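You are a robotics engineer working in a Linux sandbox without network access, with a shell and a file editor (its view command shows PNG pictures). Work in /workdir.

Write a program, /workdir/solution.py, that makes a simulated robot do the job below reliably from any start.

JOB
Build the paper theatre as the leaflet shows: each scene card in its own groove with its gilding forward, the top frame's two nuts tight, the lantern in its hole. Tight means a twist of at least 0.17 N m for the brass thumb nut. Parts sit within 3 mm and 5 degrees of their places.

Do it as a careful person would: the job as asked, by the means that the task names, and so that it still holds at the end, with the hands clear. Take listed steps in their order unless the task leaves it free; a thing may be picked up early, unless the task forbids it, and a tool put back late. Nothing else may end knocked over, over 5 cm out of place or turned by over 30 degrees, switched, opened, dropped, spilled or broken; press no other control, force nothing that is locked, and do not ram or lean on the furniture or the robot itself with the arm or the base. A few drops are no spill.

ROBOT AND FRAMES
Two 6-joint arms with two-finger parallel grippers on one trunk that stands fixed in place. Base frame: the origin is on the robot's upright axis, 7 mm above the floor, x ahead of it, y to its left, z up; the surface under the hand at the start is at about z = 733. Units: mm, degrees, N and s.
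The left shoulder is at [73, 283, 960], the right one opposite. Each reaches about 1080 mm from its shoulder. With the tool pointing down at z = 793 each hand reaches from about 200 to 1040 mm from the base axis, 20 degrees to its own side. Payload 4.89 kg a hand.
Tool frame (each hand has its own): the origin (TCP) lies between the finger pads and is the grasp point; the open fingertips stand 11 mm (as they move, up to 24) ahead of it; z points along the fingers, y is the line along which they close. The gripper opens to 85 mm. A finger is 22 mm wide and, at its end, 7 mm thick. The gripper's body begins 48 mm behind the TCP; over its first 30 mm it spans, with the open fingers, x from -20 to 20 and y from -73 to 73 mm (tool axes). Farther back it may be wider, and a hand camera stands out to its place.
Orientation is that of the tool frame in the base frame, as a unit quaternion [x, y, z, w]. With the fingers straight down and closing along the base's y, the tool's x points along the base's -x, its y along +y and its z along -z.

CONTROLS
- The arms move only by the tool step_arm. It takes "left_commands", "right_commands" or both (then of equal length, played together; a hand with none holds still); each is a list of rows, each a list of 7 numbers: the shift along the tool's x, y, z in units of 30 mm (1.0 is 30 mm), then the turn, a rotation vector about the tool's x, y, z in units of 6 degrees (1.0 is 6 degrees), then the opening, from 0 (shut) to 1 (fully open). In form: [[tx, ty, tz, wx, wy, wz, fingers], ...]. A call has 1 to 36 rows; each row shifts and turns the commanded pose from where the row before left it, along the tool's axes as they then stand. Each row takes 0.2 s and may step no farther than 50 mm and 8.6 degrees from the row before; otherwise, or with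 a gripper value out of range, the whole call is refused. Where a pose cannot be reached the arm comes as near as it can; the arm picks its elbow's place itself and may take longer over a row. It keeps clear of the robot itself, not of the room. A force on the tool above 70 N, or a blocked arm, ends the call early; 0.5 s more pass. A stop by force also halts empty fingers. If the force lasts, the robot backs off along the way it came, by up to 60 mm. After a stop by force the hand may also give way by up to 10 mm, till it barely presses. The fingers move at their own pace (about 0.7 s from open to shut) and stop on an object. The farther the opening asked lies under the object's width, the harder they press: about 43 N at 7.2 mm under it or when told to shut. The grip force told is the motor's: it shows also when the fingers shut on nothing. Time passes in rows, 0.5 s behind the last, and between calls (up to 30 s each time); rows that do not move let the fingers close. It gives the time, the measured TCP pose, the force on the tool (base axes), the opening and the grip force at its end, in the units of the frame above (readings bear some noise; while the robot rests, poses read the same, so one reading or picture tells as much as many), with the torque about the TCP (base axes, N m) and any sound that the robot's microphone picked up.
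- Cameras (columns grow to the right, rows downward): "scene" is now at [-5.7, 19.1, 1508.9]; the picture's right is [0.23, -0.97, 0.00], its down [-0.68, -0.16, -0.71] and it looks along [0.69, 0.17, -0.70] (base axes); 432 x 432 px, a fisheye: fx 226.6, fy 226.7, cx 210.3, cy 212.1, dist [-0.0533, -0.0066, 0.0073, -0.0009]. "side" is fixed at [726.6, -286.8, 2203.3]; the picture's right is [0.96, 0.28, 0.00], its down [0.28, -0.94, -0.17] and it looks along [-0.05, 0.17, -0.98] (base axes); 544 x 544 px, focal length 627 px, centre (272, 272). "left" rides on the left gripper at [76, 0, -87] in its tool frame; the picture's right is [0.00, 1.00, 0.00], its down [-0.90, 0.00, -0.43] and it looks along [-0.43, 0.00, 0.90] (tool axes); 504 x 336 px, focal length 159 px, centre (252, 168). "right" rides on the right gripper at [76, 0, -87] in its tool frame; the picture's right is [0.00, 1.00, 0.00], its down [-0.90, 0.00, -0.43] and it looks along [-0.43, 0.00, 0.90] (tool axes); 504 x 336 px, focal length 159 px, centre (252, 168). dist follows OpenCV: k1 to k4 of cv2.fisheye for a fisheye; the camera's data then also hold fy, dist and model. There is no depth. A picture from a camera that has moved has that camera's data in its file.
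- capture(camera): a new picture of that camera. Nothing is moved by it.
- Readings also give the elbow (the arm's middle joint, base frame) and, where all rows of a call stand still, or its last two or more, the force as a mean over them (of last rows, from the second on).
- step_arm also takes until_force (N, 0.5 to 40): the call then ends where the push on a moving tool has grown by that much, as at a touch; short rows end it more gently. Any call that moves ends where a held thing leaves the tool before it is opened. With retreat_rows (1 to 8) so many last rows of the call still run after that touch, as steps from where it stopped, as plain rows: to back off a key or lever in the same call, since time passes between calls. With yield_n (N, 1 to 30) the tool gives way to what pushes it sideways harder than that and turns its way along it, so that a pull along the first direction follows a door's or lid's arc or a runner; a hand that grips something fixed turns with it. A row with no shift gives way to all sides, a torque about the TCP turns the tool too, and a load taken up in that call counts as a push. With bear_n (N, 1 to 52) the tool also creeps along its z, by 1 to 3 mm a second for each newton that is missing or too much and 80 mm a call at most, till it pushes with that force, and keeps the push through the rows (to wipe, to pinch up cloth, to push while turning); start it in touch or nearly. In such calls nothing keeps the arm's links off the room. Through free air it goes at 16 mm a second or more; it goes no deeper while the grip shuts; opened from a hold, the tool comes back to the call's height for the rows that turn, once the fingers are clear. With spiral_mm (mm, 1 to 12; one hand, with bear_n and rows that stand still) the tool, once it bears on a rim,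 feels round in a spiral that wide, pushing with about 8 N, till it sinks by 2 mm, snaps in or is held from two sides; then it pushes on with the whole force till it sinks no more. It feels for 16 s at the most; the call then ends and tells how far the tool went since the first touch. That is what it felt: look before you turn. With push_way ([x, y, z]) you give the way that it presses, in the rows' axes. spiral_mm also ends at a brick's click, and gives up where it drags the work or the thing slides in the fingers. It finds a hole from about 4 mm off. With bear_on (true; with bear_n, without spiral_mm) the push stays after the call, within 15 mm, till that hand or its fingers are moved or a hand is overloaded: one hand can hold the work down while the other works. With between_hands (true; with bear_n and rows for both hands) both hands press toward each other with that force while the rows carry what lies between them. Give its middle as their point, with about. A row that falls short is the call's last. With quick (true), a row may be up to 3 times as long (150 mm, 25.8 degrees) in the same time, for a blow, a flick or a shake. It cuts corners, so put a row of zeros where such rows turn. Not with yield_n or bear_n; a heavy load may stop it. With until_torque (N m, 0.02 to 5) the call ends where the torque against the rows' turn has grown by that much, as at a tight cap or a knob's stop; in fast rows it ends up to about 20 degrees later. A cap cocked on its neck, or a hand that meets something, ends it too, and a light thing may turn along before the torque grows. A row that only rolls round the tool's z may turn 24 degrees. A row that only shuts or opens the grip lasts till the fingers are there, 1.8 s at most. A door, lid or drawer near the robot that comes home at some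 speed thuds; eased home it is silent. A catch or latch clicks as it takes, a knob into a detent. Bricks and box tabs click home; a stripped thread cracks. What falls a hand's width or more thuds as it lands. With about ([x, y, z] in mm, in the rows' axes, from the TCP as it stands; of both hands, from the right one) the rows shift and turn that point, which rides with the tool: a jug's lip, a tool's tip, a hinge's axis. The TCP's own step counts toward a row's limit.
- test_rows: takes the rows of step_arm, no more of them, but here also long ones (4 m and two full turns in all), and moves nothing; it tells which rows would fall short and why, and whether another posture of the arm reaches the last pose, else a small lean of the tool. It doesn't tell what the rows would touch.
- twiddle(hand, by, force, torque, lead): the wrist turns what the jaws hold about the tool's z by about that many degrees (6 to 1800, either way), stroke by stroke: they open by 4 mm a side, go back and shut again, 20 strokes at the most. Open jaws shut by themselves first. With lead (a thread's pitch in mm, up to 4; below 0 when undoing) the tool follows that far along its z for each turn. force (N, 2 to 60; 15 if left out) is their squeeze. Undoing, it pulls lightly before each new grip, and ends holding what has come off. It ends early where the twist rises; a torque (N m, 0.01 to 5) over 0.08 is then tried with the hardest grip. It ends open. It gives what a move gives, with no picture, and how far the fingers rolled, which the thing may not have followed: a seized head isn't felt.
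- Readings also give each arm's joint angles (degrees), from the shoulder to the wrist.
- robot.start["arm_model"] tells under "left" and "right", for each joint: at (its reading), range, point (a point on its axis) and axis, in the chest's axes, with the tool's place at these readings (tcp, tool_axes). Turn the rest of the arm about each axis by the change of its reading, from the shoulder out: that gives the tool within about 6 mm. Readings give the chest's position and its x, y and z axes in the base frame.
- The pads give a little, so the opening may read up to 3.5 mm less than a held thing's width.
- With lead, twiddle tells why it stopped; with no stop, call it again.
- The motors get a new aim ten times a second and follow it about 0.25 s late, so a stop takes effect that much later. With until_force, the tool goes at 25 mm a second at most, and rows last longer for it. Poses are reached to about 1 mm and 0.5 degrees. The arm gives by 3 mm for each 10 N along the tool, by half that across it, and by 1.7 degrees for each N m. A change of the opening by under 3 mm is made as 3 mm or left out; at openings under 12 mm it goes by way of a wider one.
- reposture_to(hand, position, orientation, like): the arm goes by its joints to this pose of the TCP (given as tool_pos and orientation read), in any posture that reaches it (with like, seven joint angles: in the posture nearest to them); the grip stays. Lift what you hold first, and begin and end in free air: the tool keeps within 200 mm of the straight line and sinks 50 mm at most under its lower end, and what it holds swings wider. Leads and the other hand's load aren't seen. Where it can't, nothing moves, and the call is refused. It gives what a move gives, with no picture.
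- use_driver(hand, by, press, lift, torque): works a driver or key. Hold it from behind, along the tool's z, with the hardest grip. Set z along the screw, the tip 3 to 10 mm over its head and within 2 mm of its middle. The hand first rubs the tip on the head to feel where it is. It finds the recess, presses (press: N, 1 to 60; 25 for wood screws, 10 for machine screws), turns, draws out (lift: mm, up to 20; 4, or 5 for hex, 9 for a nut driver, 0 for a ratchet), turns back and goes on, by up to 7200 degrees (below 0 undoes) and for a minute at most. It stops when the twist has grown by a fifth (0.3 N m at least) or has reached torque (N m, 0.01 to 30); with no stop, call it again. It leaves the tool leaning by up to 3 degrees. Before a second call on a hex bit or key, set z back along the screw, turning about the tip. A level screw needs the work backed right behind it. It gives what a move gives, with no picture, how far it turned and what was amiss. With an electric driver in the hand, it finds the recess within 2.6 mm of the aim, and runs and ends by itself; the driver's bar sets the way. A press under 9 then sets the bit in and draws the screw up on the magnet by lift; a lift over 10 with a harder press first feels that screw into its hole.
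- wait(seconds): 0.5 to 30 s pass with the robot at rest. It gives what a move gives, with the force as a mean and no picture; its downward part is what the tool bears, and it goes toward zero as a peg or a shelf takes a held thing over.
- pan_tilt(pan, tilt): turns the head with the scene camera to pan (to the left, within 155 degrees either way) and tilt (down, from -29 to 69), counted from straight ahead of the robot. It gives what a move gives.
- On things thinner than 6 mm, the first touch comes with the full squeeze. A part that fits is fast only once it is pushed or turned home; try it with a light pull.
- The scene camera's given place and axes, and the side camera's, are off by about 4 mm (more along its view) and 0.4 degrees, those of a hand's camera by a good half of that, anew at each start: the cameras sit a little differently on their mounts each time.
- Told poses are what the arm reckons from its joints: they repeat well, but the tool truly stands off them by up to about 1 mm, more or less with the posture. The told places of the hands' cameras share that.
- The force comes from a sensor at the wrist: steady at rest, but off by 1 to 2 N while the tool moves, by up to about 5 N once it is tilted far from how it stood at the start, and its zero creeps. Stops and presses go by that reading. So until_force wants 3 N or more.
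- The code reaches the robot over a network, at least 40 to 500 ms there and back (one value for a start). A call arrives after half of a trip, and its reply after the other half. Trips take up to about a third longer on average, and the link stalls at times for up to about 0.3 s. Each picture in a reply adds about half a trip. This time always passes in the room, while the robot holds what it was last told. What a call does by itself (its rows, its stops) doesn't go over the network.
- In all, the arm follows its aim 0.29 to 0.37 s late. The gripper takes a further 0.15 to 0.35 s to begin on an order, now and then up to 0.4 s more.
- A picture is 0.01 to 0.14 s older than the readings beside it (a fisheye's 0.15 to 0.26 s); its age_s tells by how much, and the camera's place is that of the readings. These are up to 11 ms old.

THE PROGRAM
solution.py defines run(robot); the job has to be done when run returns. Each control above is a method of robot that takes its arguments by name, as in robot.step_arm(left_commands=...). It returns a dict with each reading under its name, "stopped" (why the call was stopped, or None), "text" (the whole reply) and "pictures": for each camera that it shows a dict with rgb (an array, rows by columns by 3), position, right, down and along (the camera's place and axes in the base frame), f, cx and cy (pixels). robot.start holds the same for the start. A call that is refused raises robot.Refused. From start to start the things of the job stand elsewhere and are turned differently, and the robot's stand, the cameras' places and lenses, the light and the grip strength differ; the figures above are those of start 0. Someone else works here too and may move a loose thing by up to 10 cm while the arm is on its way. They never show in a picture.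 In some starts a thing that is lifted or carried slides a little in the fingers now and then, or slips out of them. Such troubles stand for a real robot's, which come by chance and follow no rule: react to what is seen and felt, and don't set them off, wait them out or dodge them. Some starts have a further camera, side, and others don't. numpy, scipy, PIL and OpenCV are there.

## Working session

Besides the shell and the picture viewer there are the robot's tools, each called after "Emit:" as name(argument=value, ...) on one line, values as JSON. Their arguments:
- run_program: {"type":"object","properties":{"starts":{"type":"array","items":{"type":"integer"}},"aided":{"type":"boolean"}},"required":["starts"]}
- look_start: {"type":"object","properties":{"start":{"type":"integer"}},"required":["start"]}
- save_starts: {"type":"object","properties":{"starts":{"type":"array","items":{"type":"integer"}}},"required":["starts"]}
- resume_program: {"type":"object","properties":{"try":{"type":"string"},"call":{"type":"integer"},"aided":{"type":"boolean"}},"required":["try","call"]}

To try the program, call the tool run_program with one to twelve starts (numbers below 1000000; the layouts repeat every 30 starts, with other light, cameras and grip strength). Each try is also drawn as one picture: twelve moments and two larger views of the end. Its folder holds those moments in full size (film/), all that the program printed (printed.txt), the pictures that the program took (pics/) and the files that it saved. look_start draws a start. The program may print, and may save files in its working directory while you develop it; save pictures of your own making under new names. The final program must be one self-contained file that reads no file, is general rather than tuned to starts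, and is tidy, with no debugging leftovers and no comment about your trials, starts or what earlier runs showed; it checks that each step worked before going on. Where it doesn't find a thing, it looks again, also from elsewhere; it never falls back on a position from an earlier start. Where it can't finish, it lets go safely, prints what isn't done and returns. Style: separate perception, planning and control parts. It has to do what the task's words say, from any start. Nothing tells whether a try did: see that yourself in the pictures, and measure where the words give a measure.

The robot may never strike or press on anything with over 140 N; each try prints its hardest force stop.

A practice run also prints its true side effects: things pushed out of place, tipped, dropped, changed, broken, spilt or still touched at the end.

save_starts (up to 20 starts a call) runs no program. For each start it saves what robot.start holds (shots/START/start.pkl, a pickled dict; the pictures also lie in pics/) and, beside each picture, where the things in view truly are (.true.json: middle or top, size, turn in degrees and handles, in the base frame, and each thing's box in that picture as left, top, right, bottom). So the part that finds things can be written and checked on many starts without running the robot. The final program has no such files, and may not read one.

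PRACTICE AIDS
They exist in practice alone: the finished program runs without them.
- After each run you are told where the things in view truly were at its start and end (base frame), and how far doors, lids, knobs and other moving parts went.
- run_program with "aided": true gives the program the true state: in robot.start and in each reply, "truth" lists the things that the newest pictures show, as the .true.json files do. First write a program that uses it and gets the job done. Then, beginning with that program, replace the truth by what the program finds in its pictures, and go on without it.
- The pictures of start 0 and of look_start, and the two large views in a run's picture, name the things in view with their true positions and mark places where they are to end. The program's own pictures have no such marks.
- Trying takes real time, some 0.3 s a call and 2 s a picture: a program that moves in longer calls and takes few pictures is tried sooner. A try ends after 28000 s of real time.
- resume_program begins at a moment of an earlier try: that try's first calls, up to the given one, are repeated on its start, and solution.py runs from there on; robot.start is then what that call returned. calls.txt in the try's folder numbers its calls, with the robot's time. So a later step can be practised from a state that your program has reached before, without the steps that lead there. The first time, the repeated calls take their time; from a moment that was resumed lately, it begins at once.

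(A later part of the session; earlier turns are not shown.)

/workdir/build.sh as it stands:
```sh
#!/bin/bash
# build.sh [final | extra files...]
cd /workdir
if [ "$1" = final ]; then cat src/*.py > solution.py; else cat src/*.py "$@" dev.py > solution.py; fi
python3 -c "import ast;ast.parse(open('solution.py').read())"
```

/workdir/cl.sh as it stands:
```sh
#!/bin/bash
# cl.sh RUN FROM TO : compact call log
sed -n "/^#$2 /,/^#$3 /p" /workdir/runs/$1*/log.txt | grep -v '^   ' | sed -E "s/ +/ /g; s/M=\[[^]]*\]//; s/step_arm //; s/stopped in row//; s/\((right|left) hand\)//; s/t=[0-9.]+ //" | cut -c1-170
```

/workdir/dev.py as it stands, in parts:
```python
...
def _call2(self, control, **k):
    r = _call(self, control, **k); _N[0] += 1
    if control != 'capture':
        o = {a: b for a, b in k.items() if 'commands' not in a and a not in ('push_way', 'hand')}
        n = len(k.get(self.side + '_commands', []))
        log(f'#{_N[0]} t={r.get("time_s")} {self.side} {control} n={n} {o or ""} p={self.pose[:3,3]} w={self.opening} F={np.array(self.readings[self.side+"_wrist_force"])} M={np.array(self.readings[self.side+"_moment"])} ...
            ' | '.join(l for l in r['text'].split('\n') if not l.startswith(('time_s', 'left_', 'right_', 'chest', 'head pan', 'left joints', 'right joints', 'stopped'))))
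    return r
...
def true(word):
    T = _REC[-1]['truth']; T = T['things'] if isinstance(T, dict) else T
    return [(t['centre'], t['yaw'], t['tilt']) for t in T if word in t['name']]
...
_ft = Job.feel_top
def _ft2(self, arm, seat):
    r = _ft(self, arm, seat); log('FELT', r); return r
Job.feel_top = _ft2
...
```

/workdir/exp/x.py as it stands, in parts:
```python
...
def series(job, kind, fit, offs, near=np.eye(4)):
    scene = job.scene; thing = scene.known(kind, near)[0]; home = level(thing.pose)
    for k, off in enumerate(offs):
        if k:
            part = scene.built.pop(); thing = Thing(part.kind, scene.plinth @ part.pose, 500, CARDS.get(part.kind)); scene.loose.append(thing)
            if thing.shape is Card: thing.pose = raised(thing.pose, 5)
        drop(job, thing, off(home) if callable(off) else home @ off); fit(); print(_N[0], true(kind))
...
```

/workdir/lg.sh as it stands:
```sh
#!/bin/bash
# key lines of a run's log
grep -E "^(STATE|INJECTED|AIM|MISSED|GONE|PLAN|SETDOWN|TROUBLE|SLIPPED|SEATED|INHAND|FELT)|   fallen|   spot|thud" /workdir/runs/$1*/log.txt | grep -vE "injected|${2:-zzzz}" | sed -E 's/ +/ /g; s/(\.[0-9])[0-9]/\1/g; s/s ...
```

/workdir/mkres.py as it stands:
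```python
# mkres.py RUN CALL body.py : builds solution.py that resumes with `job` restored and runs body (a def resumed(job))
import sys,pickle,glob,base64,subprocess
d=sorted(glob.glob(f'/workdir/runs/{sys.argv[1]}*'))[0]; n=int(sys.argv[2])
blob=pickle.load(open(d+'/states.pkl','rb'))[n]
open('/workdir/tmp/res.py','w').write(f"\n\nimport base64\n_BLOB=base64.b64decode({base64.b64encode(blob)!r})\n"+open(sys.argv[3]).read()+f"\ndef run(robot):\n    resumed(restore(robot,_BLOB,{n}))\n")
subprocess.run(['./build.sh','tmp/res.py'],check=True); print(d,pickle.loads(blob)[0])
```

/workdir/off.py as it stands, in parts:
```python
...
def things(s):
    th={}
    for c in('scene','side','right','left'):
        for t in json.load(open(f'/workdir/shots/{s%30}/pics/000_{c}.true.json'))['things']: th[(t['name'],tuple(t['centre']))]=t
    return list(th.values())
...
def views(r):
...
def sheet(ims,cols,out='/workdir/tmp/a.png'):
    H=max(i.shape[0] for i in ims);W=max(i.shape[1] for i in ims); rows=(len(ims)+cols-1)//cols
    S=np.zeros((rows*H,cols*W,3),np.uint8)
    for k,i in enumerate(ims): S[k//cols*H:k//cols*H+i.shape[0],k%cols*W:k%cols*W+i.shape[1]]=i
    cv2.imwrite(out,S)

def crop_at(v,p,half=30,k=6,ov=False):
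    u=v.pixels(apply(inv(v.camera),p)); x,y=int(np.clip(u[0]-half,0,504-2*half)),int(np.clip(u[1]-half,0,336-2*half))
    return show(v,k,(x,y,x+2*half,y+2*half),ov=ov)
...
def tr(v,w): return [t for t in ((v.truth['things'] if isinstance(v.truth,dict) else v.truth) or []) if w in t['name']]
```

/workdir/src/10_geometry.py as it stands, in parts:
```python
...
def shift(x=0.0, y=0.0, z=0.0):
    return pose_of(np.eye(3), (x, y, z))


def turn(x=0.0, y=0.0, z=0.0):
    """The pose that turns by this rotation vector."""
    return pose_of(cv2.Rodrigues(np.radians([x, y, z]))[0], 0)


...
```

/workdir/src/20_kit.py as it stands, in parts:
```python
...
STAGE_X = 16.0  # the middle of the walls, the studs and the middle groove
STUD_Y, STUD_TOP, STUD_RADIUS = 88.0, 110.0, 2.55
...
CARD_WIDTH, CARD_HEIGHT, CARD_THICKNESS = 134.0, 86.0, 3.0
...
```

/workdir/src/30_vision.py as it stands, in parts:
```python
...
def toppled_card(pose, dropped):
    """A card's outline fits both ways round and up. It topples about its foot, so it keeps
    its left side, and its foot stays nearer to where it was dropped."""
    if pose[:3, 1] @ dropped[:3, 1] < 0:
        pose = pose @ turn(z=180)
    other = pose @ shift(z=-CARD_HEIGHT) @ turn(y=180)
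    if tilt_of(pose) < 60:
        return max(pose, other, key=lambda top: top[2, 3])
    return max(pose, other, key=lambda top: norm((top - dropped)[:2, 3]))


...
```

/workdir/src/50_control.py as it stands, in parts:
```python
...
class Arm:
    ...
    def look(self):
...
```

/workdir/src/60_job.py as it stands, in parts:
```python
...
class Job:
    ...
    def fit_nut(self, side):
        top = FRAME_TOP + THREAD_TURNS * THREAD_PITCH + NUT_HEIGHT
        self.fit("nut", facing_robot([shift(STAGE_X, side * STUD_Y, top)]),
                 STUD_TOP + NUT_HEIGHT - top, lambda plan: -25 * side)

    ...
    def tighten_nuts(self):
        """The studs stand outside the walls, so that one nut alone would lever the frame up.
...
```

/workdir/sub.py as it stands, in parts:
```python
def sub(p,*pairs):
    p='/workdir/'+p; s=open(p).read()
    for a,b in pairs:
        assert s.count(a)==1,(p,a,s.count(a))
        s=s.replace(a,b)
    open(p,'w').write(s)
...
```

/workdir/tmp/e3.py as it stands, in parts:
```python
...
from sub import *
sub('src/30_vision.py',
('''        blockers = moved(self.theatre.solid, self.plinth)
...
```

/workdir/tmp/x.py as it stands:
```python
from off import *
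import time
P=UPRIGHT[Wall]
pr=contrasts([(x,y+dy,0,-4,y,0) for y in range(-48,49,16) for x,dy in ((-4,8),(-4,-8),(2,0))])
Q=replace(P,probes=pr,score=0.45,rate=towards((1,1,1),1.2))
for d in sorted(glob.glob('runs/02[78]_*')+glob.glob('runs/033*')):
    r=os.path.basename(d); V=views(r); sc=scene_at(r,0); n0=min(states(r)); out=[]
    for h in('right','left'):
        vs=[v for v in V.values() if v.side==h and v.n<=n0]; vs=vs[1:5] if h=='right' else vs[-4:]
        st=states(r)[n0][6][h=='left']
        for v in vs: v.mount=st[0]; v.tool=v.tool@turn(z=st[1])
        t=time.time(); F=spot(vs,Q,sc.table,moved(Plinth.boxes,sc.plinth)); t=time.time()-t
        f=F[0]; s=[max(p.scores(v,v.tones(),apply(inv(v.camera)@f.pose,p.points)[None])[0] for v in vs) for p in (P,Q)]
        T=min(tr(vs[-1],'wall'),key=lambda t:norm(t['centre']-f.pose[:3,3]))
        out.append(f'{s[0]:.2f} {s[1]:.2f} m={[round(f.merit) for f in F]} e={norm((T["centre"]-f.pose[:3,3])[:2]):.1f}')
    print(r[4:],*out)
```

```bash
cd /workdir && sed -i 's/def _ft2(self, arm, seat):/def _ft2(self, arm, seat, **k):/; s/r = _ft(self, arm, seat);/r = _ft(self, arm, seat, **k);/' dev.py; ./cl.sh 048 403 413 | grep -v -e NONE -e ^PLAN ;  ./cl.sh 048 420 428 | grep -v -e NONE -e ^PLAN; grep -n -i -E "70 N|overload|blocked" runs/048_start36/log.txt | cut -c1-400
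```

```text
#403 left n=5 p=[551.1 125.2 915.9] w=28.9 F=[ 1.7 -0.2 0.4]  G=0.0 
#404 left n=14 p=[385.4 98.2 812.7] w=28.9 F=[-1.8 2.6 -0.7]  G=0.0 
TAKE
AIM arch fallen [ 0.06 -0.22 0.36] 114 114 arch scene card
#406 left n=2 p=[389.9 97.9 809.7] w=28.9 F=[-1.9 2.2 -0.6]  G=0.1 
#407 left n=4 p=[390.8 98.2 808.8] w=28.9 F=[-1.6 2.7 -0.2]  G=0.1 
#408 left n=4 p=[389.6 98. 809.1] w=28.9 F=[-2.3 2.2 -0.3]  G=0.0 
#409 left n=16 {'until_force': 5} p=[389.6 98. 809.2] w=28.9 F=[-1.8 2.2 -0.3]  G=0.1 
#410 left n=5 p=[389.6 98. 809.2] w=0.0 F=[-1.9 2.4 -0.6]  G=32.4 
#411 left n=5 p=[389.6 98. 809.2] w=28.9 F=[-1.9 2.5 -0.1]  G=0.0 
#412 left n=4 p=[389.8 98. 829.1] w=28.9 F=[-1.8 2.8 -0.4]  G=0.0 
MISSED arch
#413 left n=5 p=[389.7 98.1 829. ] w=85.0 F=[-1.6 3.1 -0.5]  G=0.1 
#420 right n=5 p=[ 432.7 -519.5 1065.3] w=28.9 F=[ 0.3 -1.6 0.4]  G=0.1 
#421 left n=14 p=[ 429.6 518.9 1066.9] w=85.0 F=[ 1.5 -0.1 0.4]  G=0.0 
#422 right n=22 p=[386.1 98.3 821.4] w=28.9 F=[1.2 0. 0.3]  G=0.1 
TAKE
AIM arch fallen [-0.41 -0.32 0.14] 65 114 arch scene card
#424 right n=2 p=[388.3 98. 814.5] w=28.9 F=[1.4 0. 0.3]  G=0.0 
#425 right n=16 {'until_force': 5} p=[402. 99.4 783.2] w=28.9 F=[ 0.2 -0.6 0.7]  G=0.1  16 : TOUCH 
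#426 right n=4 p=[388.3 97.3 833.1] w=28.9 F=[ 1.1 0.1 -0.8]  G=0.0 
MISSED arch
#427 left n=5 p=[ 429.7 518.7 1066.7] w=85.0 F=[0.9 0.3 0.4]  G=0.0 
#428 right n=21 p=[ 434.2 -518.2 1067.8] w=28.9 F=[0.2 0.3 0.9]  G=0.0 
225:#459 t=999.6 right step_arm n=5  p=[409.4  99.9 787.9] w=10.1 F=[ 0.  -0.6 -0.2] M=[0.04 0.01 0.  ] G=39.8 stopped in row 1 (right hand): the force on the tool passed its limit at 70 N (the readings are from after the stop) stops so far: 1, the hardest at 70 N
226:#460 t=1001.9 right step_arm n=8  p=[408.8 100.3 828.1] w=10.1 F=[ 0.4 -0.9 -0.2] M=[0.1  0.04 0.  ] G=39.8  stops so far: 1, the hardest at 70 N
227:#461 t=1006.2 right step_arm n=18  p=[537.7 -47.1 962.9] w=10.1 F=[ 3.1 -1.3  1.9] M=[-0.24  0.27  0.4 ] G=39.8  stops so far: 1, the hardest at 70 N
233:#463 t=1008.8 left step_arm n=5  p=[ 429.5  519.2 1067.6] w=22.2 F=[1.8 0.1 0.6] M=[-0.05  0.3   0.01] G=0.1  stops so far: 1, the hardest at 70 N
234:#464 t=1012.7 left step_arm n=16  p=[ 475.5    7.8 1069.3] w=22.2 F=[1.2 0.4 0.4] M=[-0.1   0.21  0.  ] G=0.0  stops so far: 1, the hardest at 70 N
236:#465 t=1013.9 left step_arm n=2  p=[ 475.7    7.5 1043. ] w=22.2 F=[0.5 0.6 1.3] M=[-0.12  0.13  0.01] G=0.0  stops so far: 1, the hardest at 70 N
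237:#466 t=1016.2 left step_arm n=8 {'until_force': 5} p=[ 475.9    7.9 1023.7] w=22.2 F=[0.8 0.3 0.7] M=[-0.08  0.15  0.01] G=0.1  stops so far: 1, the hardest at 70 N
238:#467 t=1018.5 left step_arm n=5  p=[ 475.9    7.9 1023.7] w=2.7 F=[1.2 0.7 0.9] M=[-0.09  0.17  0.09] G=34.8  stops so far: 1, the hardest at 70 N
239:#468 t=1020.6 right step_arm n=5  p=[537.5 -47.1 962.6] w=21.1 F=[ 2.8 -1.2  1.8] M=[-0.2   0.25  0.34] G=0.0  stops so far: 1, the hardest at 70 N
240:#469 t=1023.1 right step_arm n=9  p=[513.2 -98.2 980.8] w=21.1 F=[ 3.5 -0.8  2.8] M=[-0.32  0.33  0.42] G=0.1  stops so far: 1, the hardest at 70 N
241:#470 t=1027.0 right step_arm n=16  p=[ 432.  -520.  1066.8] w=21.1 F=[ 0.1 -0.7 -0.1] M=[0.08 0.02 0.  ] G=0.0  stops so far: 1, the hardest at 70 N
242:#471 t=1029.7 left step_arm n=10  p=[ 558.9  -76.  1002.1] w=2.7 F=[ 0.8 -0.2  0.7] M=[-0.01  0.15  0.  ] G=34.3  stops so far: 1, the hardest at 70 N
249:#473 t=1032.0 left step_arm n=7  p=[557.1 -51.4 965.5] w=2.7 F=[1.4 0.6 1.2] M=[-0.11  0.24  0.02] G=34.7  stops so far: 1, the hardest at 70 N
252:#475 t=1033.7 left step_arm n=4  p=[557.2 -51.4 961.1] w=2.7 F=[1.2 0.4 1.3] M=[-0.09  0.19  0.02] G=34.0  stops so far: 1, the hardest at 70 N
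253:#476 t=1035.2 left step_arm n=4  p=[557.2 -51.2 961.1] w=2.7 F=[ 0.9 -0.2  0.8] M=[-0.01  0.16  0.01] G=34.4  stops so far: 1, the hardest at 70 N
254:#477 t=1036.7 left step_arm n=4  p=[557.2 -51.3 961.1] w=2.7 F=[1.3 0.2 0.6] M=[-0.06  0.21  0.01] G=34.4  stops so far: 1, the hardest at 70 N
255:#478 t=1038.2 left step_arm n=4  p=[556.5 -51.5 960.9] w=2.7 F=[1.3 0.1 0.5] M=[-0.04  0.21  0.02] G=34.2  stops so far: 1, the hardest at 70 N
256:#479 t=1039.7 left step_arm n=4  p=[557.6 -51.2 960.9] w=2.7 F=[1.3 0.  0.3] M=[-0.03  0.21  0.02] G=34.2  stops so far: 1, the hardest at 70 N
257:#480 t=1041.2 left step_arm n=4  p=[556.6 -51.3 961.3] w=2.7 F=[1.3 0.3 1.1] M=[-0.07  0.23  0.  ] G=35.4  stops so far: 1, the hardest at 70 N
258:#481 t=1045.1 left step_arm n=16 {'until_force': 4} p=[556.7 -51.  944.8] w=2.7 F=[ 1.4 -0.2  1.1] M=[0.01 0.22 0.03] G=34.1  stops so far: 1, the hardest at 70 N
259:#482 t=1049.4 left step_arm n=18 {'until_force': 6} p=[556.5 -52.  874.6] w=2.7 F=[1.4 0.7 1.1] M=[-0.12  0.21  0.02] G=34.4  stops so far: 1, the hardest at 70 N
260:#483 t=1051.5 left step_arm n=7 {'until_force': 4} p=[556.6 -51.9 868.2] w=2.7 F=[0.9 0.5 1.1] M=[-0.1   0.17  0.02] G=35.1  stops so far: 1, the hardest at 70 N
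261:#484 t=1053.6 left step_arm n=5  p=[556.2 -51.9 868.5] w=12.9 F=[-1.1 -0.1  2.1] M=[-0.07  0.23  0.  ] G=0.1  stops so far: 1, the hardest at 70 N
262:#485 t=1055.5 left step_arm n=5  p=[556.6 -52.1 898.7] w=12.9 F=[1.5 0.  0.5] M=[-0.03  0.24  0.  ] G=0.1  stops so far: 1, the hardest at 70 N
263:#486 t=1057.6 left step_arm n=5  p=[556.6 -52.1 898.7] w=0.0 F=[1.5 0.2 0.5] M=[-0.07  0.25  0.  ] G=31.5  stops so far: 1, the hardest at 70 N
264:#487 t=1059.9 left step_arm n=8  p=[558.2 -66.3 902.4] w=0.0 F=[0.7 0.7 0.8] M=[-0.14  0.11  0.03] G=31.8  stops so far: 1, the hardest at 70 N
265:#488 t=1066.5 left step_arm n=30 {'until_force': 3} p=[558.3 -66.3 876.1] w=0.0 F=[1.5 0.2 1.7] M=[-0.07  0.24  0.02] G=30.3 stopped in row 30 (left hand): TOUCH stops so far: 1, the hardest at 70 N
266:#489 t=1068.0 left step_arm n=4  p=[558.  -65.7 906.5] w=0.0 F=[1.5 0.  0.5] M=[-0.04  0.23  0.  ] G=32.3  stops so far: 1, the hardest at 70 N
269:#490 t=1070.6 right step_arm n=5  p=[ 432.1 -520.9 1067. ] w=37.1 F=[ 0.3 -0.2  0.5] M=[ 0.01  0.06 -0.02] G=0.0  stops so far: 1, the hardest at 70 N
270:#491 t=1075.3 left step_arm n=20  p=[ 430.6  520.1 1066.8] w=0.0 F=[ 1.1 -0.3  0.9] M=[0.01 0.17 0.01] G=32.2  stops so far: 1, the hardest at 70 N
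271:#492 t=1079.6 right step_arm n=18  p=[ 777.2 -279.4  818.4] w=37.1 F=[-0.4 -1.2  0.9] M=[ 0.14 -0.03 -0.02] G=0.1  stops so far: 1, the hardest at 70 N
275:#494 t=1080.8 right step_arm n=2  p=[ 778.  -280.   789.5] w=37.1 F=[-0.1 -0.4  0.4] M=[ 0.02 -0.02 -0.03] G=0.0  stops so far: 1, the hardest at 70 N
276:#495 t=1082.9 right step_arm n=7 {'until_force': 5} p=[ 778.3 -279.9  774.2] w=37.1 F=[ 0.1 -1.4  1.3] M=[ 0.18  0.04 -0.01] G=0.0  stops so far: 1, the hardest at 70 N
277:#496 t=1085.3 right step_arm n=5  p=[ 778.3 -279.9  774.2] w=16.0 F=[ 0.5 -0.5  1.1] M=[ 0.07  0.07 -0.01] G=39.5  stops so far: 1, the hardest at 70 N
278:#497 t=1087.7 right step_arm n=8  p=[ 778.2 -280.   814.3] w=16.0 F=[-0.5 -1.1 -0.9] M=[ 0.14 -0.12 -0.02] G=40.0  stops so far: 1, the hardest at 70 N
284:#499 t=1091.1 right step_arm n=13  p=[ 779.2 -280.   830.4] w=16.0 F=[-0.6 -0.9  0.6] M=[ 0.15 -0.16 -0.02] G=39.5  stops so far: 1, the hardest at 70 N
285:#500 t=1093.2 right step_arm n=5  p=[ 779.2 -280.1  830.3] w=29.2 F=[ 0.1 -1.3  1.1] M=[ 0.18  0.01 -0.03] G=0.0  stops so far: 1, the hardest at 70 N
286:#501 t=1094.3 right step_arm n=2  p=[ 779.4 -280.   860.7] w=29.2 F=[-0.1 -1.5  0.6] M=[ 0.21 -0.01 -0.05] G=0.0  stops so far: 1, the hardest at 70 N
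289:#503 t=1096.8 right step_arm n=5  p=[ 779.3 -280.   860.7] w=84.6 F=[ 0.  -1.1  0.6] M=[ 0.15  0.   -0.04] G=0.1  stops so far: 1, the hardest at 70 N
290:#504 t=1100.9 right step_arm n=17  p=[ 702.2 -295.1  956.2] w=84.6 F=[ 0.3 -1.   0.1] M=[ 0.15  0.04 -0.01] G=0.2  stops so far: 1, the hardest at 70 N
291:#506 t=1102.5 right step_arm n=4  p=[ 737.5 -246.7  926.3] w=84.6 F=[ 0.  -1.1  0.8] M=[ 0.14  0.02 -0.01] G=0.0  stops so far: 1, the hardest at 70 N
292:#508 t=1104.5 right step_arm n=6  p=[ 801.  -332.4  916.3] w=84.6 F=[ 0.1 -0.1  0.3] M=[-0.02  0.03  0.01] G=0.0  stops so far: 1, the hardest at 70 N
296:#510 t=1114.7 right step_arm n=14  p=[548.1 -66.2 925.7] w=84.6 F=[ 0.4 -1.5  0.2] M=[ 0.21  0.03 -0.01] G=0.1  stops so far: 1, the hardest at 70 N
298:#512 t=1117.3 right step_arm n=5  p=[548.2 -66.4 925.7] w=36.7 F=[ 0.5 -1.6 -0.2] M=[ 0.23  0.07 -0.01] G=0.1  stops so far: 1, the hardest at 70 N
299:#513 t=1123.6 right step_arm n=28  p=[ 779.3 -280.   819.1] w=36.7 F=[-0.3  0.4  0.5] M=[-0.05 -0.04  0.  ] G=0.0  stops so far: 1, the hardest at 70 N
303:#515 t=1124.8 right step_arm n=2  p=[ 778.6 -279.2  790.1] w=36.7 F=[ 0.  -1.3  0.8] M=[ 0.16  0.   -0.01] G=0.0  stops so far: 1, the hardest at 70 N
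304:#516 t=1126.9 right step_arm n=7 {'until_force': 5} p=[ 778.6 -279.1  773.4] w=36.7 F=[-0.1 -1.1  0.7] M=[ 0.14  0.   -0.01] G=0.1  stops so far: 1, the hardest at 70 N
305:#517 t=1129.2 right step_arm n=5  p=[ 778.6 -279.1  773.5] w=16.0 F=[ 0.1 -0.8  0.7] M=[ 0.07 -0.06  0.01] G=39.4  stops so far: 1, the hardest at 70 N
306:#518 t=1131.5 right step_arm n=8  p=[ 778.6 -279.3  813.8] w=16.0 F=[ 0.4 -0.1 -0.9] M=[ 0.    0.01 -0.02] G=39.7  stops so far: 1, the hardest at 70 N
312:#520 t=1138.2 right step_arm n=29  p=[548.4 -68.2 939.7] w=16.0 F=[ 0.3 -0.5 -0.2] M=[ 0.05  0.1  -0.02] G=39.8  stops so far: 1, the hardest at 70 N
319:#522 t=1140.1 right step_arm n=5  p=[549.1 -66.9 916.2] w=16.0 F=[ 0.1 -0.8  0.2] M=[0.08 0.08 0.  ] G=39.6  stops so far: 1, the hardest at 70 N
327:#524 t=1141.8 right step_arm n=4  p=[548.7 -66.7 910. ] w=16.0 F=[-0.5 -0.4 -0.5] M=[ 0.03 -0.02 -0.02] G=39.7  stops so far: 1, the hardest at 70 N
328:#525 t=1143.3 right step_arm n=4  p=[548.7 -66.6 910.4] w=16.0 F=[ 0.6 -0.5 -0.4] M=[ 0.06  0.11 -0.02] G=39.5  stops so far: 1, the hardest at 70 N
329:#526 t=1144.8 right step_arm n=4  p=[548.6 -66.8 910.6] w=16.0 F=[-0.4 -0.6 -0.7] M=[ 0.04  0.   -0.01] G=40.2  stops so far: 1, the hardest at 70 N
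330:#527 t=1146.3 right step_arm n=4  p=[548.5 -66.2 910.1] w=16.0 F=[ 0.2 -0.9 -0.8] M=[0.13 0.09 0.  ] G=39.4  stops so far: 1, the hardest at 70 N
331:#528 t=1147.8 right step_arm n=4  p=[548.5 -66.9 910.7] w=16.0 F=[-0.1 -0.4 -1. ] M=[0.03 0.05 0.  ] G=40.1  stops so far: 1, the hardest at 70 N
332:#529 t=1149.3 right step_arm n=4  p=[549.1 -65.7 909.9] w=16.0 F=[ 0.6 -0.5 -0.8] M=[ 0.06  0.15 -0.01] G=40.0  stops so far: 1, the hardest at 70 N
333:#530 t=1153.0 right step_arm n=15 {'until_force': 4} p=[548.9 -66.1 895.1] w=16.0 F=[ 0.2 -1.   0. ] M=[0.12 0.08 0.01] G=39.7  stops so far: 1, the hardest at 70 N
334:#531 t=1154.2 right step_arm n=2 {'until_force': 6} p=[548.9 -66.  889.7] w=16.0 F=[ 0.3 -1.1  0.8] M=[0.14 0.09 0.  ] G=39.6  stops so far: 1, the hardest at 70 N
335:#532 t=1157.8 right step_arm n=16 {'until_force': 4} p=[548.8 -66.2 879.4] w=16.0 F=[ 0.3 -0.3  1. ] M=[ 0.03 -0.01 -0.01] G=39.5 stopped in row 15 (right hand): TOUCH stops so far: 1, the hardest at 70 N
336:#533 t=1159.5 right step_arm n=5 {'bear_n': 5} p=[548.8 -66.1 879.4] w=16.0 F=[-0.5 -0.5  3.9] M=[ 0.01 -0.02 -0.03] G=39.8  stops so far: 1, the hardest at 70 N
337:#534 t=1161.6 right step_arm n=5  p=[548.9 -66.  877.3] w=27.3 F=[ 0.3 -1.   0.9] M=[ 0.14  0.06 -0.02] G=0.0  stops so far: 1, the hardest at 70 N
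338:#535 t=1163.3 right step_arm n=5  p=[548.8 -66.2 908.1] w=27.3 F=[-0.2 -1.  -0.6] M=[ 0.13 -0.02 -0.02] G=0.0  stops so far: 1, the hardest at 70 N
```

```bash
cd /workdir && ./cl.sh 048 457 458; grep '^#409' runs/048_start36/log.txt | cut -c100-400; cd /workdir; sed -i "s/'right joints', 'stopped'))/'right joints', 'stopped', 'stops so far'))/" dev.py
```

```text
#457 right n=4 p=[404.3 99.6 822.7] w=28.9 F=[-0.6 0.1 0.1]  G=0.0 
#458 right n=16 {'until_force': 5} p=[408.6 99.9 784. ] w=28.9 F=[ 0.4 -0.3 0.8]  G=0.1 
M=[-0.17 -0.12 -0.25] G=0.1  
```

```bash
cd /workdir && cat > tmp/e.py <<'E'
from sub import *
sub('src/30_vision.py',('''    return max(pose, other, key=lambda top: norm((top - dropped)[:2, 3]))
''','''    return min(pose, other, key=lambda top: norm(((top - dropped) @ shift(z=-CARD_HEIGHT))[:2, 3]))
'''))
E
PYTHONPATH=. python3 tmp/e.py;  cat exp/lib.py > exp/x.py && cat >> exp/x.py <<'E'
def resumed(job):
    P=job.scene.plinth
    series(job, 'frame', job.fit_frame, (lambda h: shift(-45, 0, 50) @ h, lambda h: P @ shift(STAGE_X + 12, -10, STUD_TOP + 25), lambda h: P @ shift(STAGE_X + 60, -90, STUD_TOP + 35) @ turn(z=10)))
E
python3 mkres.py 033_start36 272 exp/x.py
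```

```text
/workdir/runs/033_start36 ('fit_frame',)
```

Emit:
resume_program(try="033_start36", call=272, aided=true)

```text
start 36: the program ran to its end; ended at 858 s after 148 calls; force stops 0; side effects: none; picture: runs/049_start36/film.png
truly, at the start (base frame, mm): grooved wall middle [607.0, 175.0, 801.0], turned -175.0 degrees; grooved wall middle [608.0, -297.0, 801.0], turned -175.0 degrees; sky scene card middle [559.0, -301.0, 796.0], turned -85.0 degrees; hill scene card middle [519.0, 167.0, 796.0], turned -85.0 degrees; town scene card middle [440.0, 160.0, 796.0], turned -85.0 degrees; forest scene card middle [520.0, -305.0, 796.0], turned -85.0 degrees; fence scene card middle [558.0, 170.0, 796.0], turned -85.0 degrees; curtain scene card middle [482.0, -308.0, 796.0], turned -85.0 degrees; arch scene card middle [478.0, 163.0, 796.0], turned -85.0 degrees; top frame middle [722.0, -293.0, 752.0], turned -76.0 degrees; toy street lantern middle [561.0, -422.0, 787.0], turned -85.0 degrees; brass thumb nut middle [625.0, 350.0, 755.0], turned -24.0 degrees; brass thumb nut middle [756.0, -9.0, 755.0], turned -42.0 degrees; theatre plinth middle [590.0, -63.0, 812.0], turned -85.0 degrees; leaflet middle [923.0, -11.0, 881.0], turned -78.0 degrees; fibre paste jar lid middle [953.0, 491.0, 810.0], turned -81.0 degrees
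truly, at the end (base frame, mm): grooved wall middle [600.0, 7.0, 806.0], turned -85.0 degrees; grooved wall middle [612.0, -133.0, 806.0], turned 95.0 degrees; sky scene card middle [653.0, -58.0, 809.0], turned -85.0 degrees; hill scene card middle [638.0, -59.0, 809.0], turned -85.0 degrees; town scene card middle [622.0, -60.0, 809.0], turned -85.0 degrees; forest scene card middle [606.0, -62.0, 809.0], turned -85.0 degrees; fence scene card middle [590.0, -63.0, 809.0], turned -85.0 degrees; curtain scene card middle [574.0, -64.0, 809.0], turned -85.0 degrees; arch scene card middle [558.0, -66.0, 809.0], turned -85.0 degrees; top frame middle [676.0, -111.0, 811.0], turned 75.0 degrees; toy street lantern middle [561.0, -422.0, 787.0], turned -85.0 degrees; brass thumb nut middle [625.0, 350.0, 755.0], turned -24.0 degrees; brass thumb nut middle [756.0, -9.0, 755.0], turned -42.0 degrees; leaflet middle [923.0, -11.0, 881.0], turned -78.0 degrees; theatre plinth middle [590.0, -63.0, 812.0], turned -85.0 degrees
334 [([606.0, -61.0, 858.0], 95.0, 0)]
392 [([606.0, -62.0, 858.0], 95.0, 0)]
FAILED Trouble('the part cannot be reached')
```

```bash
cd /workdir && ./lg.sh 049 'spot|PLAN' | uniq | cut -c1-140
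```

```text
AIM frame [ 0.0 -0.1 0.2] 0 0 top frame
INHAND Frame 280 [ 0.2 0. -0.0] TRUE frame off [ 0.4 -0.3 -0.5] tilt 0 est [ 0.1 -0.2 0.2]
INJECTED frame [([678.0, -292.0, 763.0], -77.0, 8)]
STATE 284 ('fit_frame',)
 fallen Frame [287, 289, 291] [ 678.3 -292.1 763.6] tilt 8 540; [ 678.3 -292.1 763.6] tilt 8 540; [ 678.3 -292.1 763.6] tilt 8 540;
AIM frame fallen [ 0.5 -0.2 0.5] 8 8 top frame
INHAND Frame 304 [ 0.7 0.1 -0.1 ] TRUE frame off [ 0.1 -0.9 -0.0] tilt 8 est [-0.3 -0.3 0.8]
INHAND Frame 306 [ 0.8 0.2 -0.0] TRUE frame off [ 0.1 -0.5 0.7] tilt 1 est [-0.3 -0.0 0.7]
INHAND Frame 308 [ 0.6 0.1 -0.0] TRUE frame off [-0.0 -0.2 0.4] tilt 0 est [-0.3 -0.0 0.5]
FELT -0.4
FELT -0.5
FELT -0.3
SEATED frame [ 0.1 -0.0 -0.1 -0.0 0.0 0.0]
AIM frame [-0.0 -0.4 0.5] 0 0 top frame
INHAND Frame 344 [-0.1 0.0 0.2] TRUE frame off [0.3 0.2 0.6] tilt 0 est [-0.1 0.0 0.8]
INJECTED frame [([622.0, -70.0, 876.0], 95.0, 20)]
STATE 348 ('fit_frame',)
 fallen Frame [351, 353, 355] [622.0 -69.5 875.5] tilt 20 303; [622.0 -69.5 875.5] tilt 20 303;
AIM frame fallen [-0.0 0.1 -0.1] 20 20 top frame
INHAND Frame 365 [-0.2 -0.0 -0.0] TRUE frame off [ 0.1 0.1 -0.2] tilt 20 est [ 0.3 0.1 -0. ]
INHAND Frame 367 [-0.3 -0.1 0.0] TRUE frame off [ 0.2 0.7 -0.5] tilt 0 est [ 0.3 0.0 -0.1 ]
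INHAND Frame 369 [-0.1 -0.0 -0.0] TRUE frame off [-0.0 0.9 -0.6] tilt 0 est [ 0.3 0.1 -0.1]
FELT -0.4
FELT -0.2
SEATED frame [ 0.0 -0.2 -0.5 0.0 -0.0 0.1 ]
AIM frame [1.0 0.3 0.4] 0 0 top frame
INHAND Frame 402 [ 0.4 0.0 -0.0] TRUE frame off [-0.1 -0.7 -0.0] tilt 0 est [ 0.1 -0.3 0.2]
INJECTED frame [([676.0, -111.0, 811.0], 75.0, 63)]
STATE 406 ('fit_frame',)
 fallen Frame [409, 411, 413]
 fallen Frame [416, 418, 420]
TROUBLE ('the part cannot be reached',) ['g:1986', 'fit_frame:1816', 'fit:1791', 'fetch:1681']
TROUBLE Trouble('the part cannot be reached') ['run:2060', 'run:1915', 'resumed:1912', 'series:1909', 'g:1986', 'fit_frame:1816', 'fit:1791'
```

```bash
cd /workdir && cat > tmp/n1.py <<'E'
exec(open('off.py').read())
print([[t.get('tilt') for t in things(s) if 'nut' in t['name']] for s in range(30)])
E
./py tmp/n1.py;  cat exp/lib.py > exp/x.py && cat >> exp/x.py <<'E'
def resumed(job):
    P=job.scene.plinth
    series(job, 'nut', lambda: job.fit_nut(-1), (shift(0, 0, 60), lambda h: P @ shift(STAGE_X + 20, -70, STUD_TOP + 35), lambda h: P @ shift(STAGE_X + 8, -10, STUD_TOP + 35), lambda h: P @ shift(-30, -230, STUD_TOP + 35), lambda h: P @ shift(STAGE_X, -STUD_Y + 5, STUD_TOP + 25)), near=P @ shift(150, 50))
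E
python3 mkres.py 033_start36 300 exp/x.py
```

```text
[[0, 0], [0, 0], [0, 0], [0, 0], [0, 0], [0, 0], [0, 0], [0, 0], [0, 0], [0, 0], [0, 0], [0, 0], [0, 0], [0, 0], [0, 0], [0, 0], [0, 0], [0, 0], [0, 0], [0, 0], [0, 0], [0, 0], [0, 0], [0, 0], [0, 0], [0, 0], [0, 0], [0, 0], [0, 0], [0, 0]]
/workdir/runs/033_start36 ('fit_nut', -1)
```

Emit:
resume_program(try="033_start36", call=300, aided=true)

```text
start 36: the program ran to its end; ended at 1025 s after 245 calls; force stops 0; side effects: none; picture: runs/050_start36/film.png
truly, at the start (base frame, mm): grooved wall middle [607.0, 175.0, 801.0], turned -175.0 degrees; grooved wall middle [608.0, -297.0, 801.0], turned -175.0 degrees; sky scene card middle [559.0, -301.0, 796.0], turned -85.0 degrees; hill scene card middle [519.0, 167.0, 796.0], turned -85.0 degrees; town scene card middle [440.0, 160.0, 796.0], turned -85.0 degrees; forest scene card middle [520.0, -305.0, 796.0], turned -85.0 degrees; fence scene card middle [558.0, 170.0, 796.0], turned -85.0 degrees; curtain scene card middle [482.0, -308.0, 796.0], turned -85.0 degrees; arch scene card middle [478.0, 163.0, 796.0], turned -85.0 degrees; top frame middle [722.0, -293.0, 752.0], turned -76.0 degrees; toy street lantern middle [561.0, -422.0, 787.0], turned -85.0 degrees; brass thumb nut middle [625.0, 350.0, 755.0], turned -24.0 degrees; brass thumb nut middle [756.0, -9.0, 755.0], turned -42.0 degrees; theatre plinth middle [590.0, -63.0, 812.0], turned -85.0 degrees; leaflet middle [923.0, -11.0, 881.0], turned -78.0 degrees; fibre paste jar lid middle [953.0, 491.0, 810.0], turned -81.0 degrees
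truly, at the end (base frame, mm): grooved wall middle [599.0, 6.0, 806.0], turned -85.0 degrees; grooved wall middle [611.0, -131.0, 806.0], turned 95.0 degrees; sky scene card middle [652.0, -59.0, 809.0], turned -85.0 degrees; hill scene card middle [636.0, -59.0, 809.0], turned -85.0 degrees; town scene card middle [620.0, -61.0, 809.0], turned -85.0 degrees; forest scene card middle [605.0, -62.0, 809.0], turned -85.0 degrees; fence scene card middle [589.0, -63.0, 809.0], turned -85.0 degrees; curtain scene card middle [573.0, -64.0, 809.0], turned -85.0 degrees; arch scene card middle [557.0, -67.0, 809.0], turned -85.0 degrees; top frame middle [604.0, -62.0, 858.0], turned 95.0 degrees; toy street lantern middle [561.0, -422.0, 787.0], turned -85.0 degrees; brass thumb nut middle [612.0, -150.0, 876.0], turned 36.0 degrees; brass thumb nut middle [617.0, -131.0, 875.0], turned -12.0 degrees; theatre plinth middle [589.0, -64.0, 812.0], turned -85.0 degrees; leaflet middle [923.0, -11.0, 881.0], turned -78.0 degrees
347 [([625.0, 350.0, 755.0], -24.0, 0), ([614.0, -149.0, 876.0], 85.0, 180)]
391 [([625.0, 350.0, 755.0], -24.0, 0), ([614.0, -149.0, 876.0], 68.0, 180)]
435 [([625.0, 350.0, 755.0], -24.0, 0), ([613.0, -150.0, 876.0], 63.0, 180)]
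481 [([625.0, 350.0, 755.0], -24.0, 0), ([613.0, -150.0, 876.0], -4.0, 0)]
545 [([612.0, -150.0, 876.0], 36.0, 0), ([617.0, -131.0, 875.0], -12.0, 90)]
```

```bash
cd /workdir && ./lg.sh 050 'spot|PLAN|INHAND' | uniq | cut -c1-140
```

```text
AIM nut [ 0.2 -0.0 0.3] 0 0 brass thumb nut
INJECTED nut [([625.0, 350.0, 755.0], -24.0, 0), ([772.0, -40.0, 755.0], 40.0, 180)]
STATE 312 ('fit_nut', -1)
 fallen Nut [316, 318, 320] [771.6 -40.2 754.7 ] tilt 0 92;
AIM nut [-0.9 0.5 -0.6] 0 180 brass thumb nut
SEATED nut [-0.7 1.1 -0.6 -0.0 -0. -0. ]
AIM nut [-1.4 -0.5 -0.4] 0 180 brass thumb nut
INJECTED nut [([625.0, 350.0, 755.0], -24.0, 0), ([634.0, -128.0, 870.0], 83.0, 180)]
STATE 359 ('fit_nut', -1)
 fallen Nut [362, 364, 366] [ 633.8 -127.8 867.1] tilt 0 87; [ 633.8 -127.8 867.1] tilt 0 85; [ 633.8 -127.8 867.1] tilt 0 85;
AIM nut fallen [-0.3 0.0 -2.7] 0 180 brass thumb nut
SEATED nut [-1.2 -0.1 -0.4 -0.0 -0.0 -0. ]
AIM nut [-1.5 -0.7 -0.5] 0 180 brass thumb nut
INJECTED nut [([625.0, 350.0, 755.0], -24.0, 0), ([616.0, -67.0, 859.0], 64.0, 180)]
STATE 403 ('fit_nut', -1)
 fallen Nut [406, 408, 410] [614.6 -66.3 858.7] tilt 0 71; [615.7 -66.6 857.6] tilt 0 46;
AIM nut fallen [-0.2 0.3 -1.1] 0 180 brass thumb nut
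SEATED nut [-1. 0.5 -0.5 -0.0 0. -0. ]
AIM nut [-1.0 0.0 -0.2] 0 180 brass thumb nut
#447 t=867.5 right 0.0 heard: thud
INJECTED nut [([625.0, 350.0, 755.0], -24.0, 0), ([566.0, -260.0, 774.0], -4.0, 0)]
STATE 449 ('fit_nut', -1)
 fallen Nut [452, 454, 456] [ 566.9 -260.2 772.9] tilt 0 118; [ 566.9 -260.2 773. ] tilt 0 118; [ 566.9 -260.2 772.9] tilt 0 118;
AIM nut fallen [ 0.9 -0.2 -0.8] 0 0 brass thumb nut
SEATED nut [ 0.2 0.0 0.4 -0.0 0.0 -0. ]
AIM nut [ 0. 0.2 -0.4] 0 0 brass thumb nut
INJECTED nut [([625.0, 350.0, 755.0], -24.0, 0), ([616.0, -132.0, 876.0], -12.0, 90)]
STATE 494 ('fit_nut', -1)
 fallen Nut [497, 499, 501]
AIM nut [ 1.2 0.0 -0.6] 0 0 brass thumb nut
SEATED nut [ 0.1 -0.7 0.5 -0.0 -0. 0. ]
```

```bash
cd /workdir && cat > exp/y.py <<'E'
def resumed(job):
    job.fit_nut(-1); job.fit_nut(1); job.tighten_nuts(); job.arms[0].look(); print(true('nut'))
E
python3 mkres.py 050_start36 312 exp/y.py; cat > tmp/n2.py <<'E'
exec(open('off.py').read())
V=views('050'); ims=[]
for n in (316,318,320,362,366,452,456,497,499,501):
    v=V[n]; t=min(tr(v,'nut'),key=lambda t:t['centre'][1]); ims.append(crop_at(v,t['centre'],22,5))
for n in V:
    if 320<n<347: v=V[n]; t=min(tr(v,'nut'),key=lambda t:t['centre'][1]); ims.append(crop_at(v,t['centre'],22,5))
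sheet(ims,5)
E
./py tmp/n2.py
```

```text
/workdir/runs/050_start36 ('fit_nut', -1)
```

Emit:
resume_program(try="050_start36", call=312, aided=true)

```text
start 36: the program ran to its end; ended at 1321 s after 145 calls; force stops 0; side effects: none; picture: runs/051_start36/film.png
truly, at the start (base frame, mm): grooved wall middle [607.0, 175.0, 801.0], turned -175.0 degrees; grooved wall middle [608.0, -297.0, 801.0], turned -175.0 degrees; sky scene card middle [559.0, -301.0, 796.0], turned -85.0 degrees; hill scene card middle [519.0, 167.0, 796.0], turned -85.0 degrees; town scene card middle [440.0, 160.0, 796.0], turned -85.0 degrees; forest scene card middle [520.0, -305.0, 796.0], turned -85.0 degrees; fence scene card middle [558.0, 170.0, 796.0], turned -85.0 degrees; curtain scene card middle [482.0, -308.0, 796.0], turned -85.0 degrees; arch scene card middle [478.0, 163.0, 796.0], turned -85.0 degrees; top frame middle [722.0, -293.0, 752.0], turned -76.0 degrees; toy street lantern middle [561.0, -422.0, 787.0], turned -85.0 degrees; brass thumb nut middle [625.0, 350.0, 755.0], turned -24.0 degrees; brass thumb nut middle [756.0, -9.0, 755.0], turned -42.0 degrees; theatre plinth middle [590.0, -63.0, 812.0], turned -85.0 degrees; leaflet middle [923.0, -11.0, 881.0], turned -78.0 degrees; fibre paste jar lid middle [953.0, 491.0, 810.0], turned -81.0 degrees
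truly, at the end (base frame, mm): grooved wall middle [599.0, 8.0, 806.0], turned -85.0 degrees; grooved wall middle [611.0, -130.0, 806.0], turned 95.0 degrees; sky scene card middle [653.0, -58.0, 809.0], turned -85.0 degrees; hill scene card middle [637.0, -59.0, 809.0], turned -85.0 degrees; town scene card middle [621.0, -60.0, 809.0], turned -85.0 degrees; forest scene card middle [605.0, -62.0, 809.0], turned -85.0 degrees; fence scene card middle [589.0, -62.0, 809.0], turned -85.0 degrees; curtain scene card middle [573.0, -64.0, 809.0], turned -85.0 degrees; arch scene card middle [557.0, -66.0, 809.0], turned -85.0 degrees; top frame middle [606.0, -61.0, 858.0], turned 95.0 degrees; toy street lantern middle [561.0, -422.0, 787.0], turned -85.0 degrees; brass thumb nut middle [597.0, 27.0, 870.0], turned -59.0 degrees; brass thumb nut middle [613.0, -149.0, 870.0], turned 61.0 degrees; theatre plinth middle [589.0, -62.0, 812.0], turned -85.0 degrees; leaflet middle [923.0, -11.0, 881.0], turned -78.0 degrees
[([597.0, 27.0, 870.0], -59.0, 0), ([613.0, -149.0, 870.0], 61.0, 180)]
```

View /workdir/tmp/a.png

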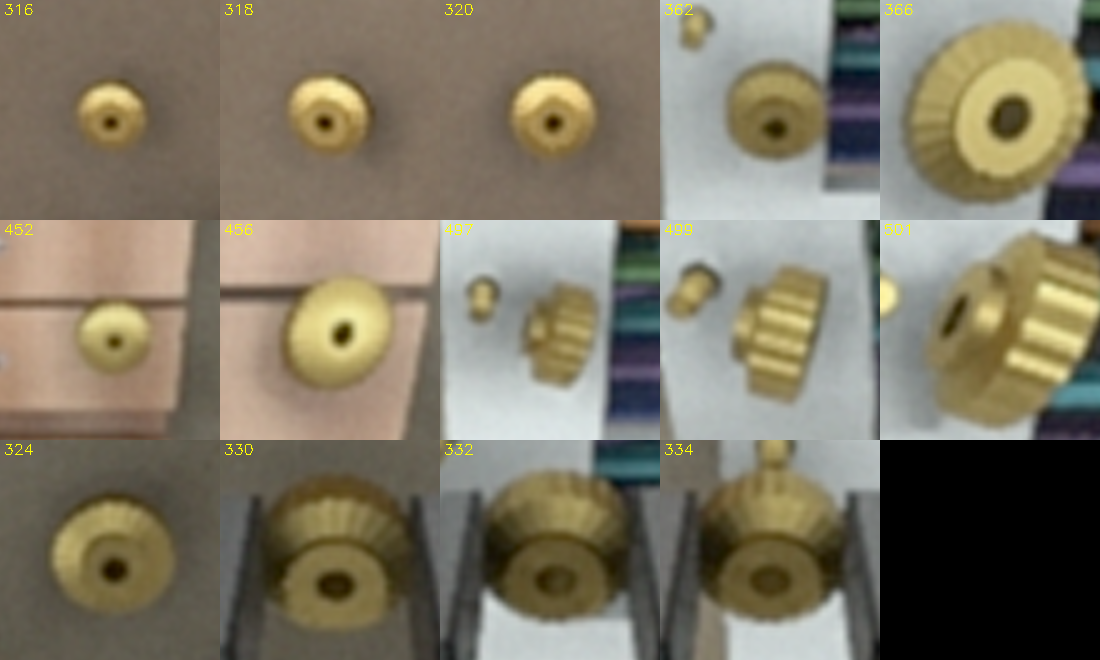

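```bash
cd /workdir && ./build.sh && cp -r src tmp/src_052
```

```text
(no output)
```

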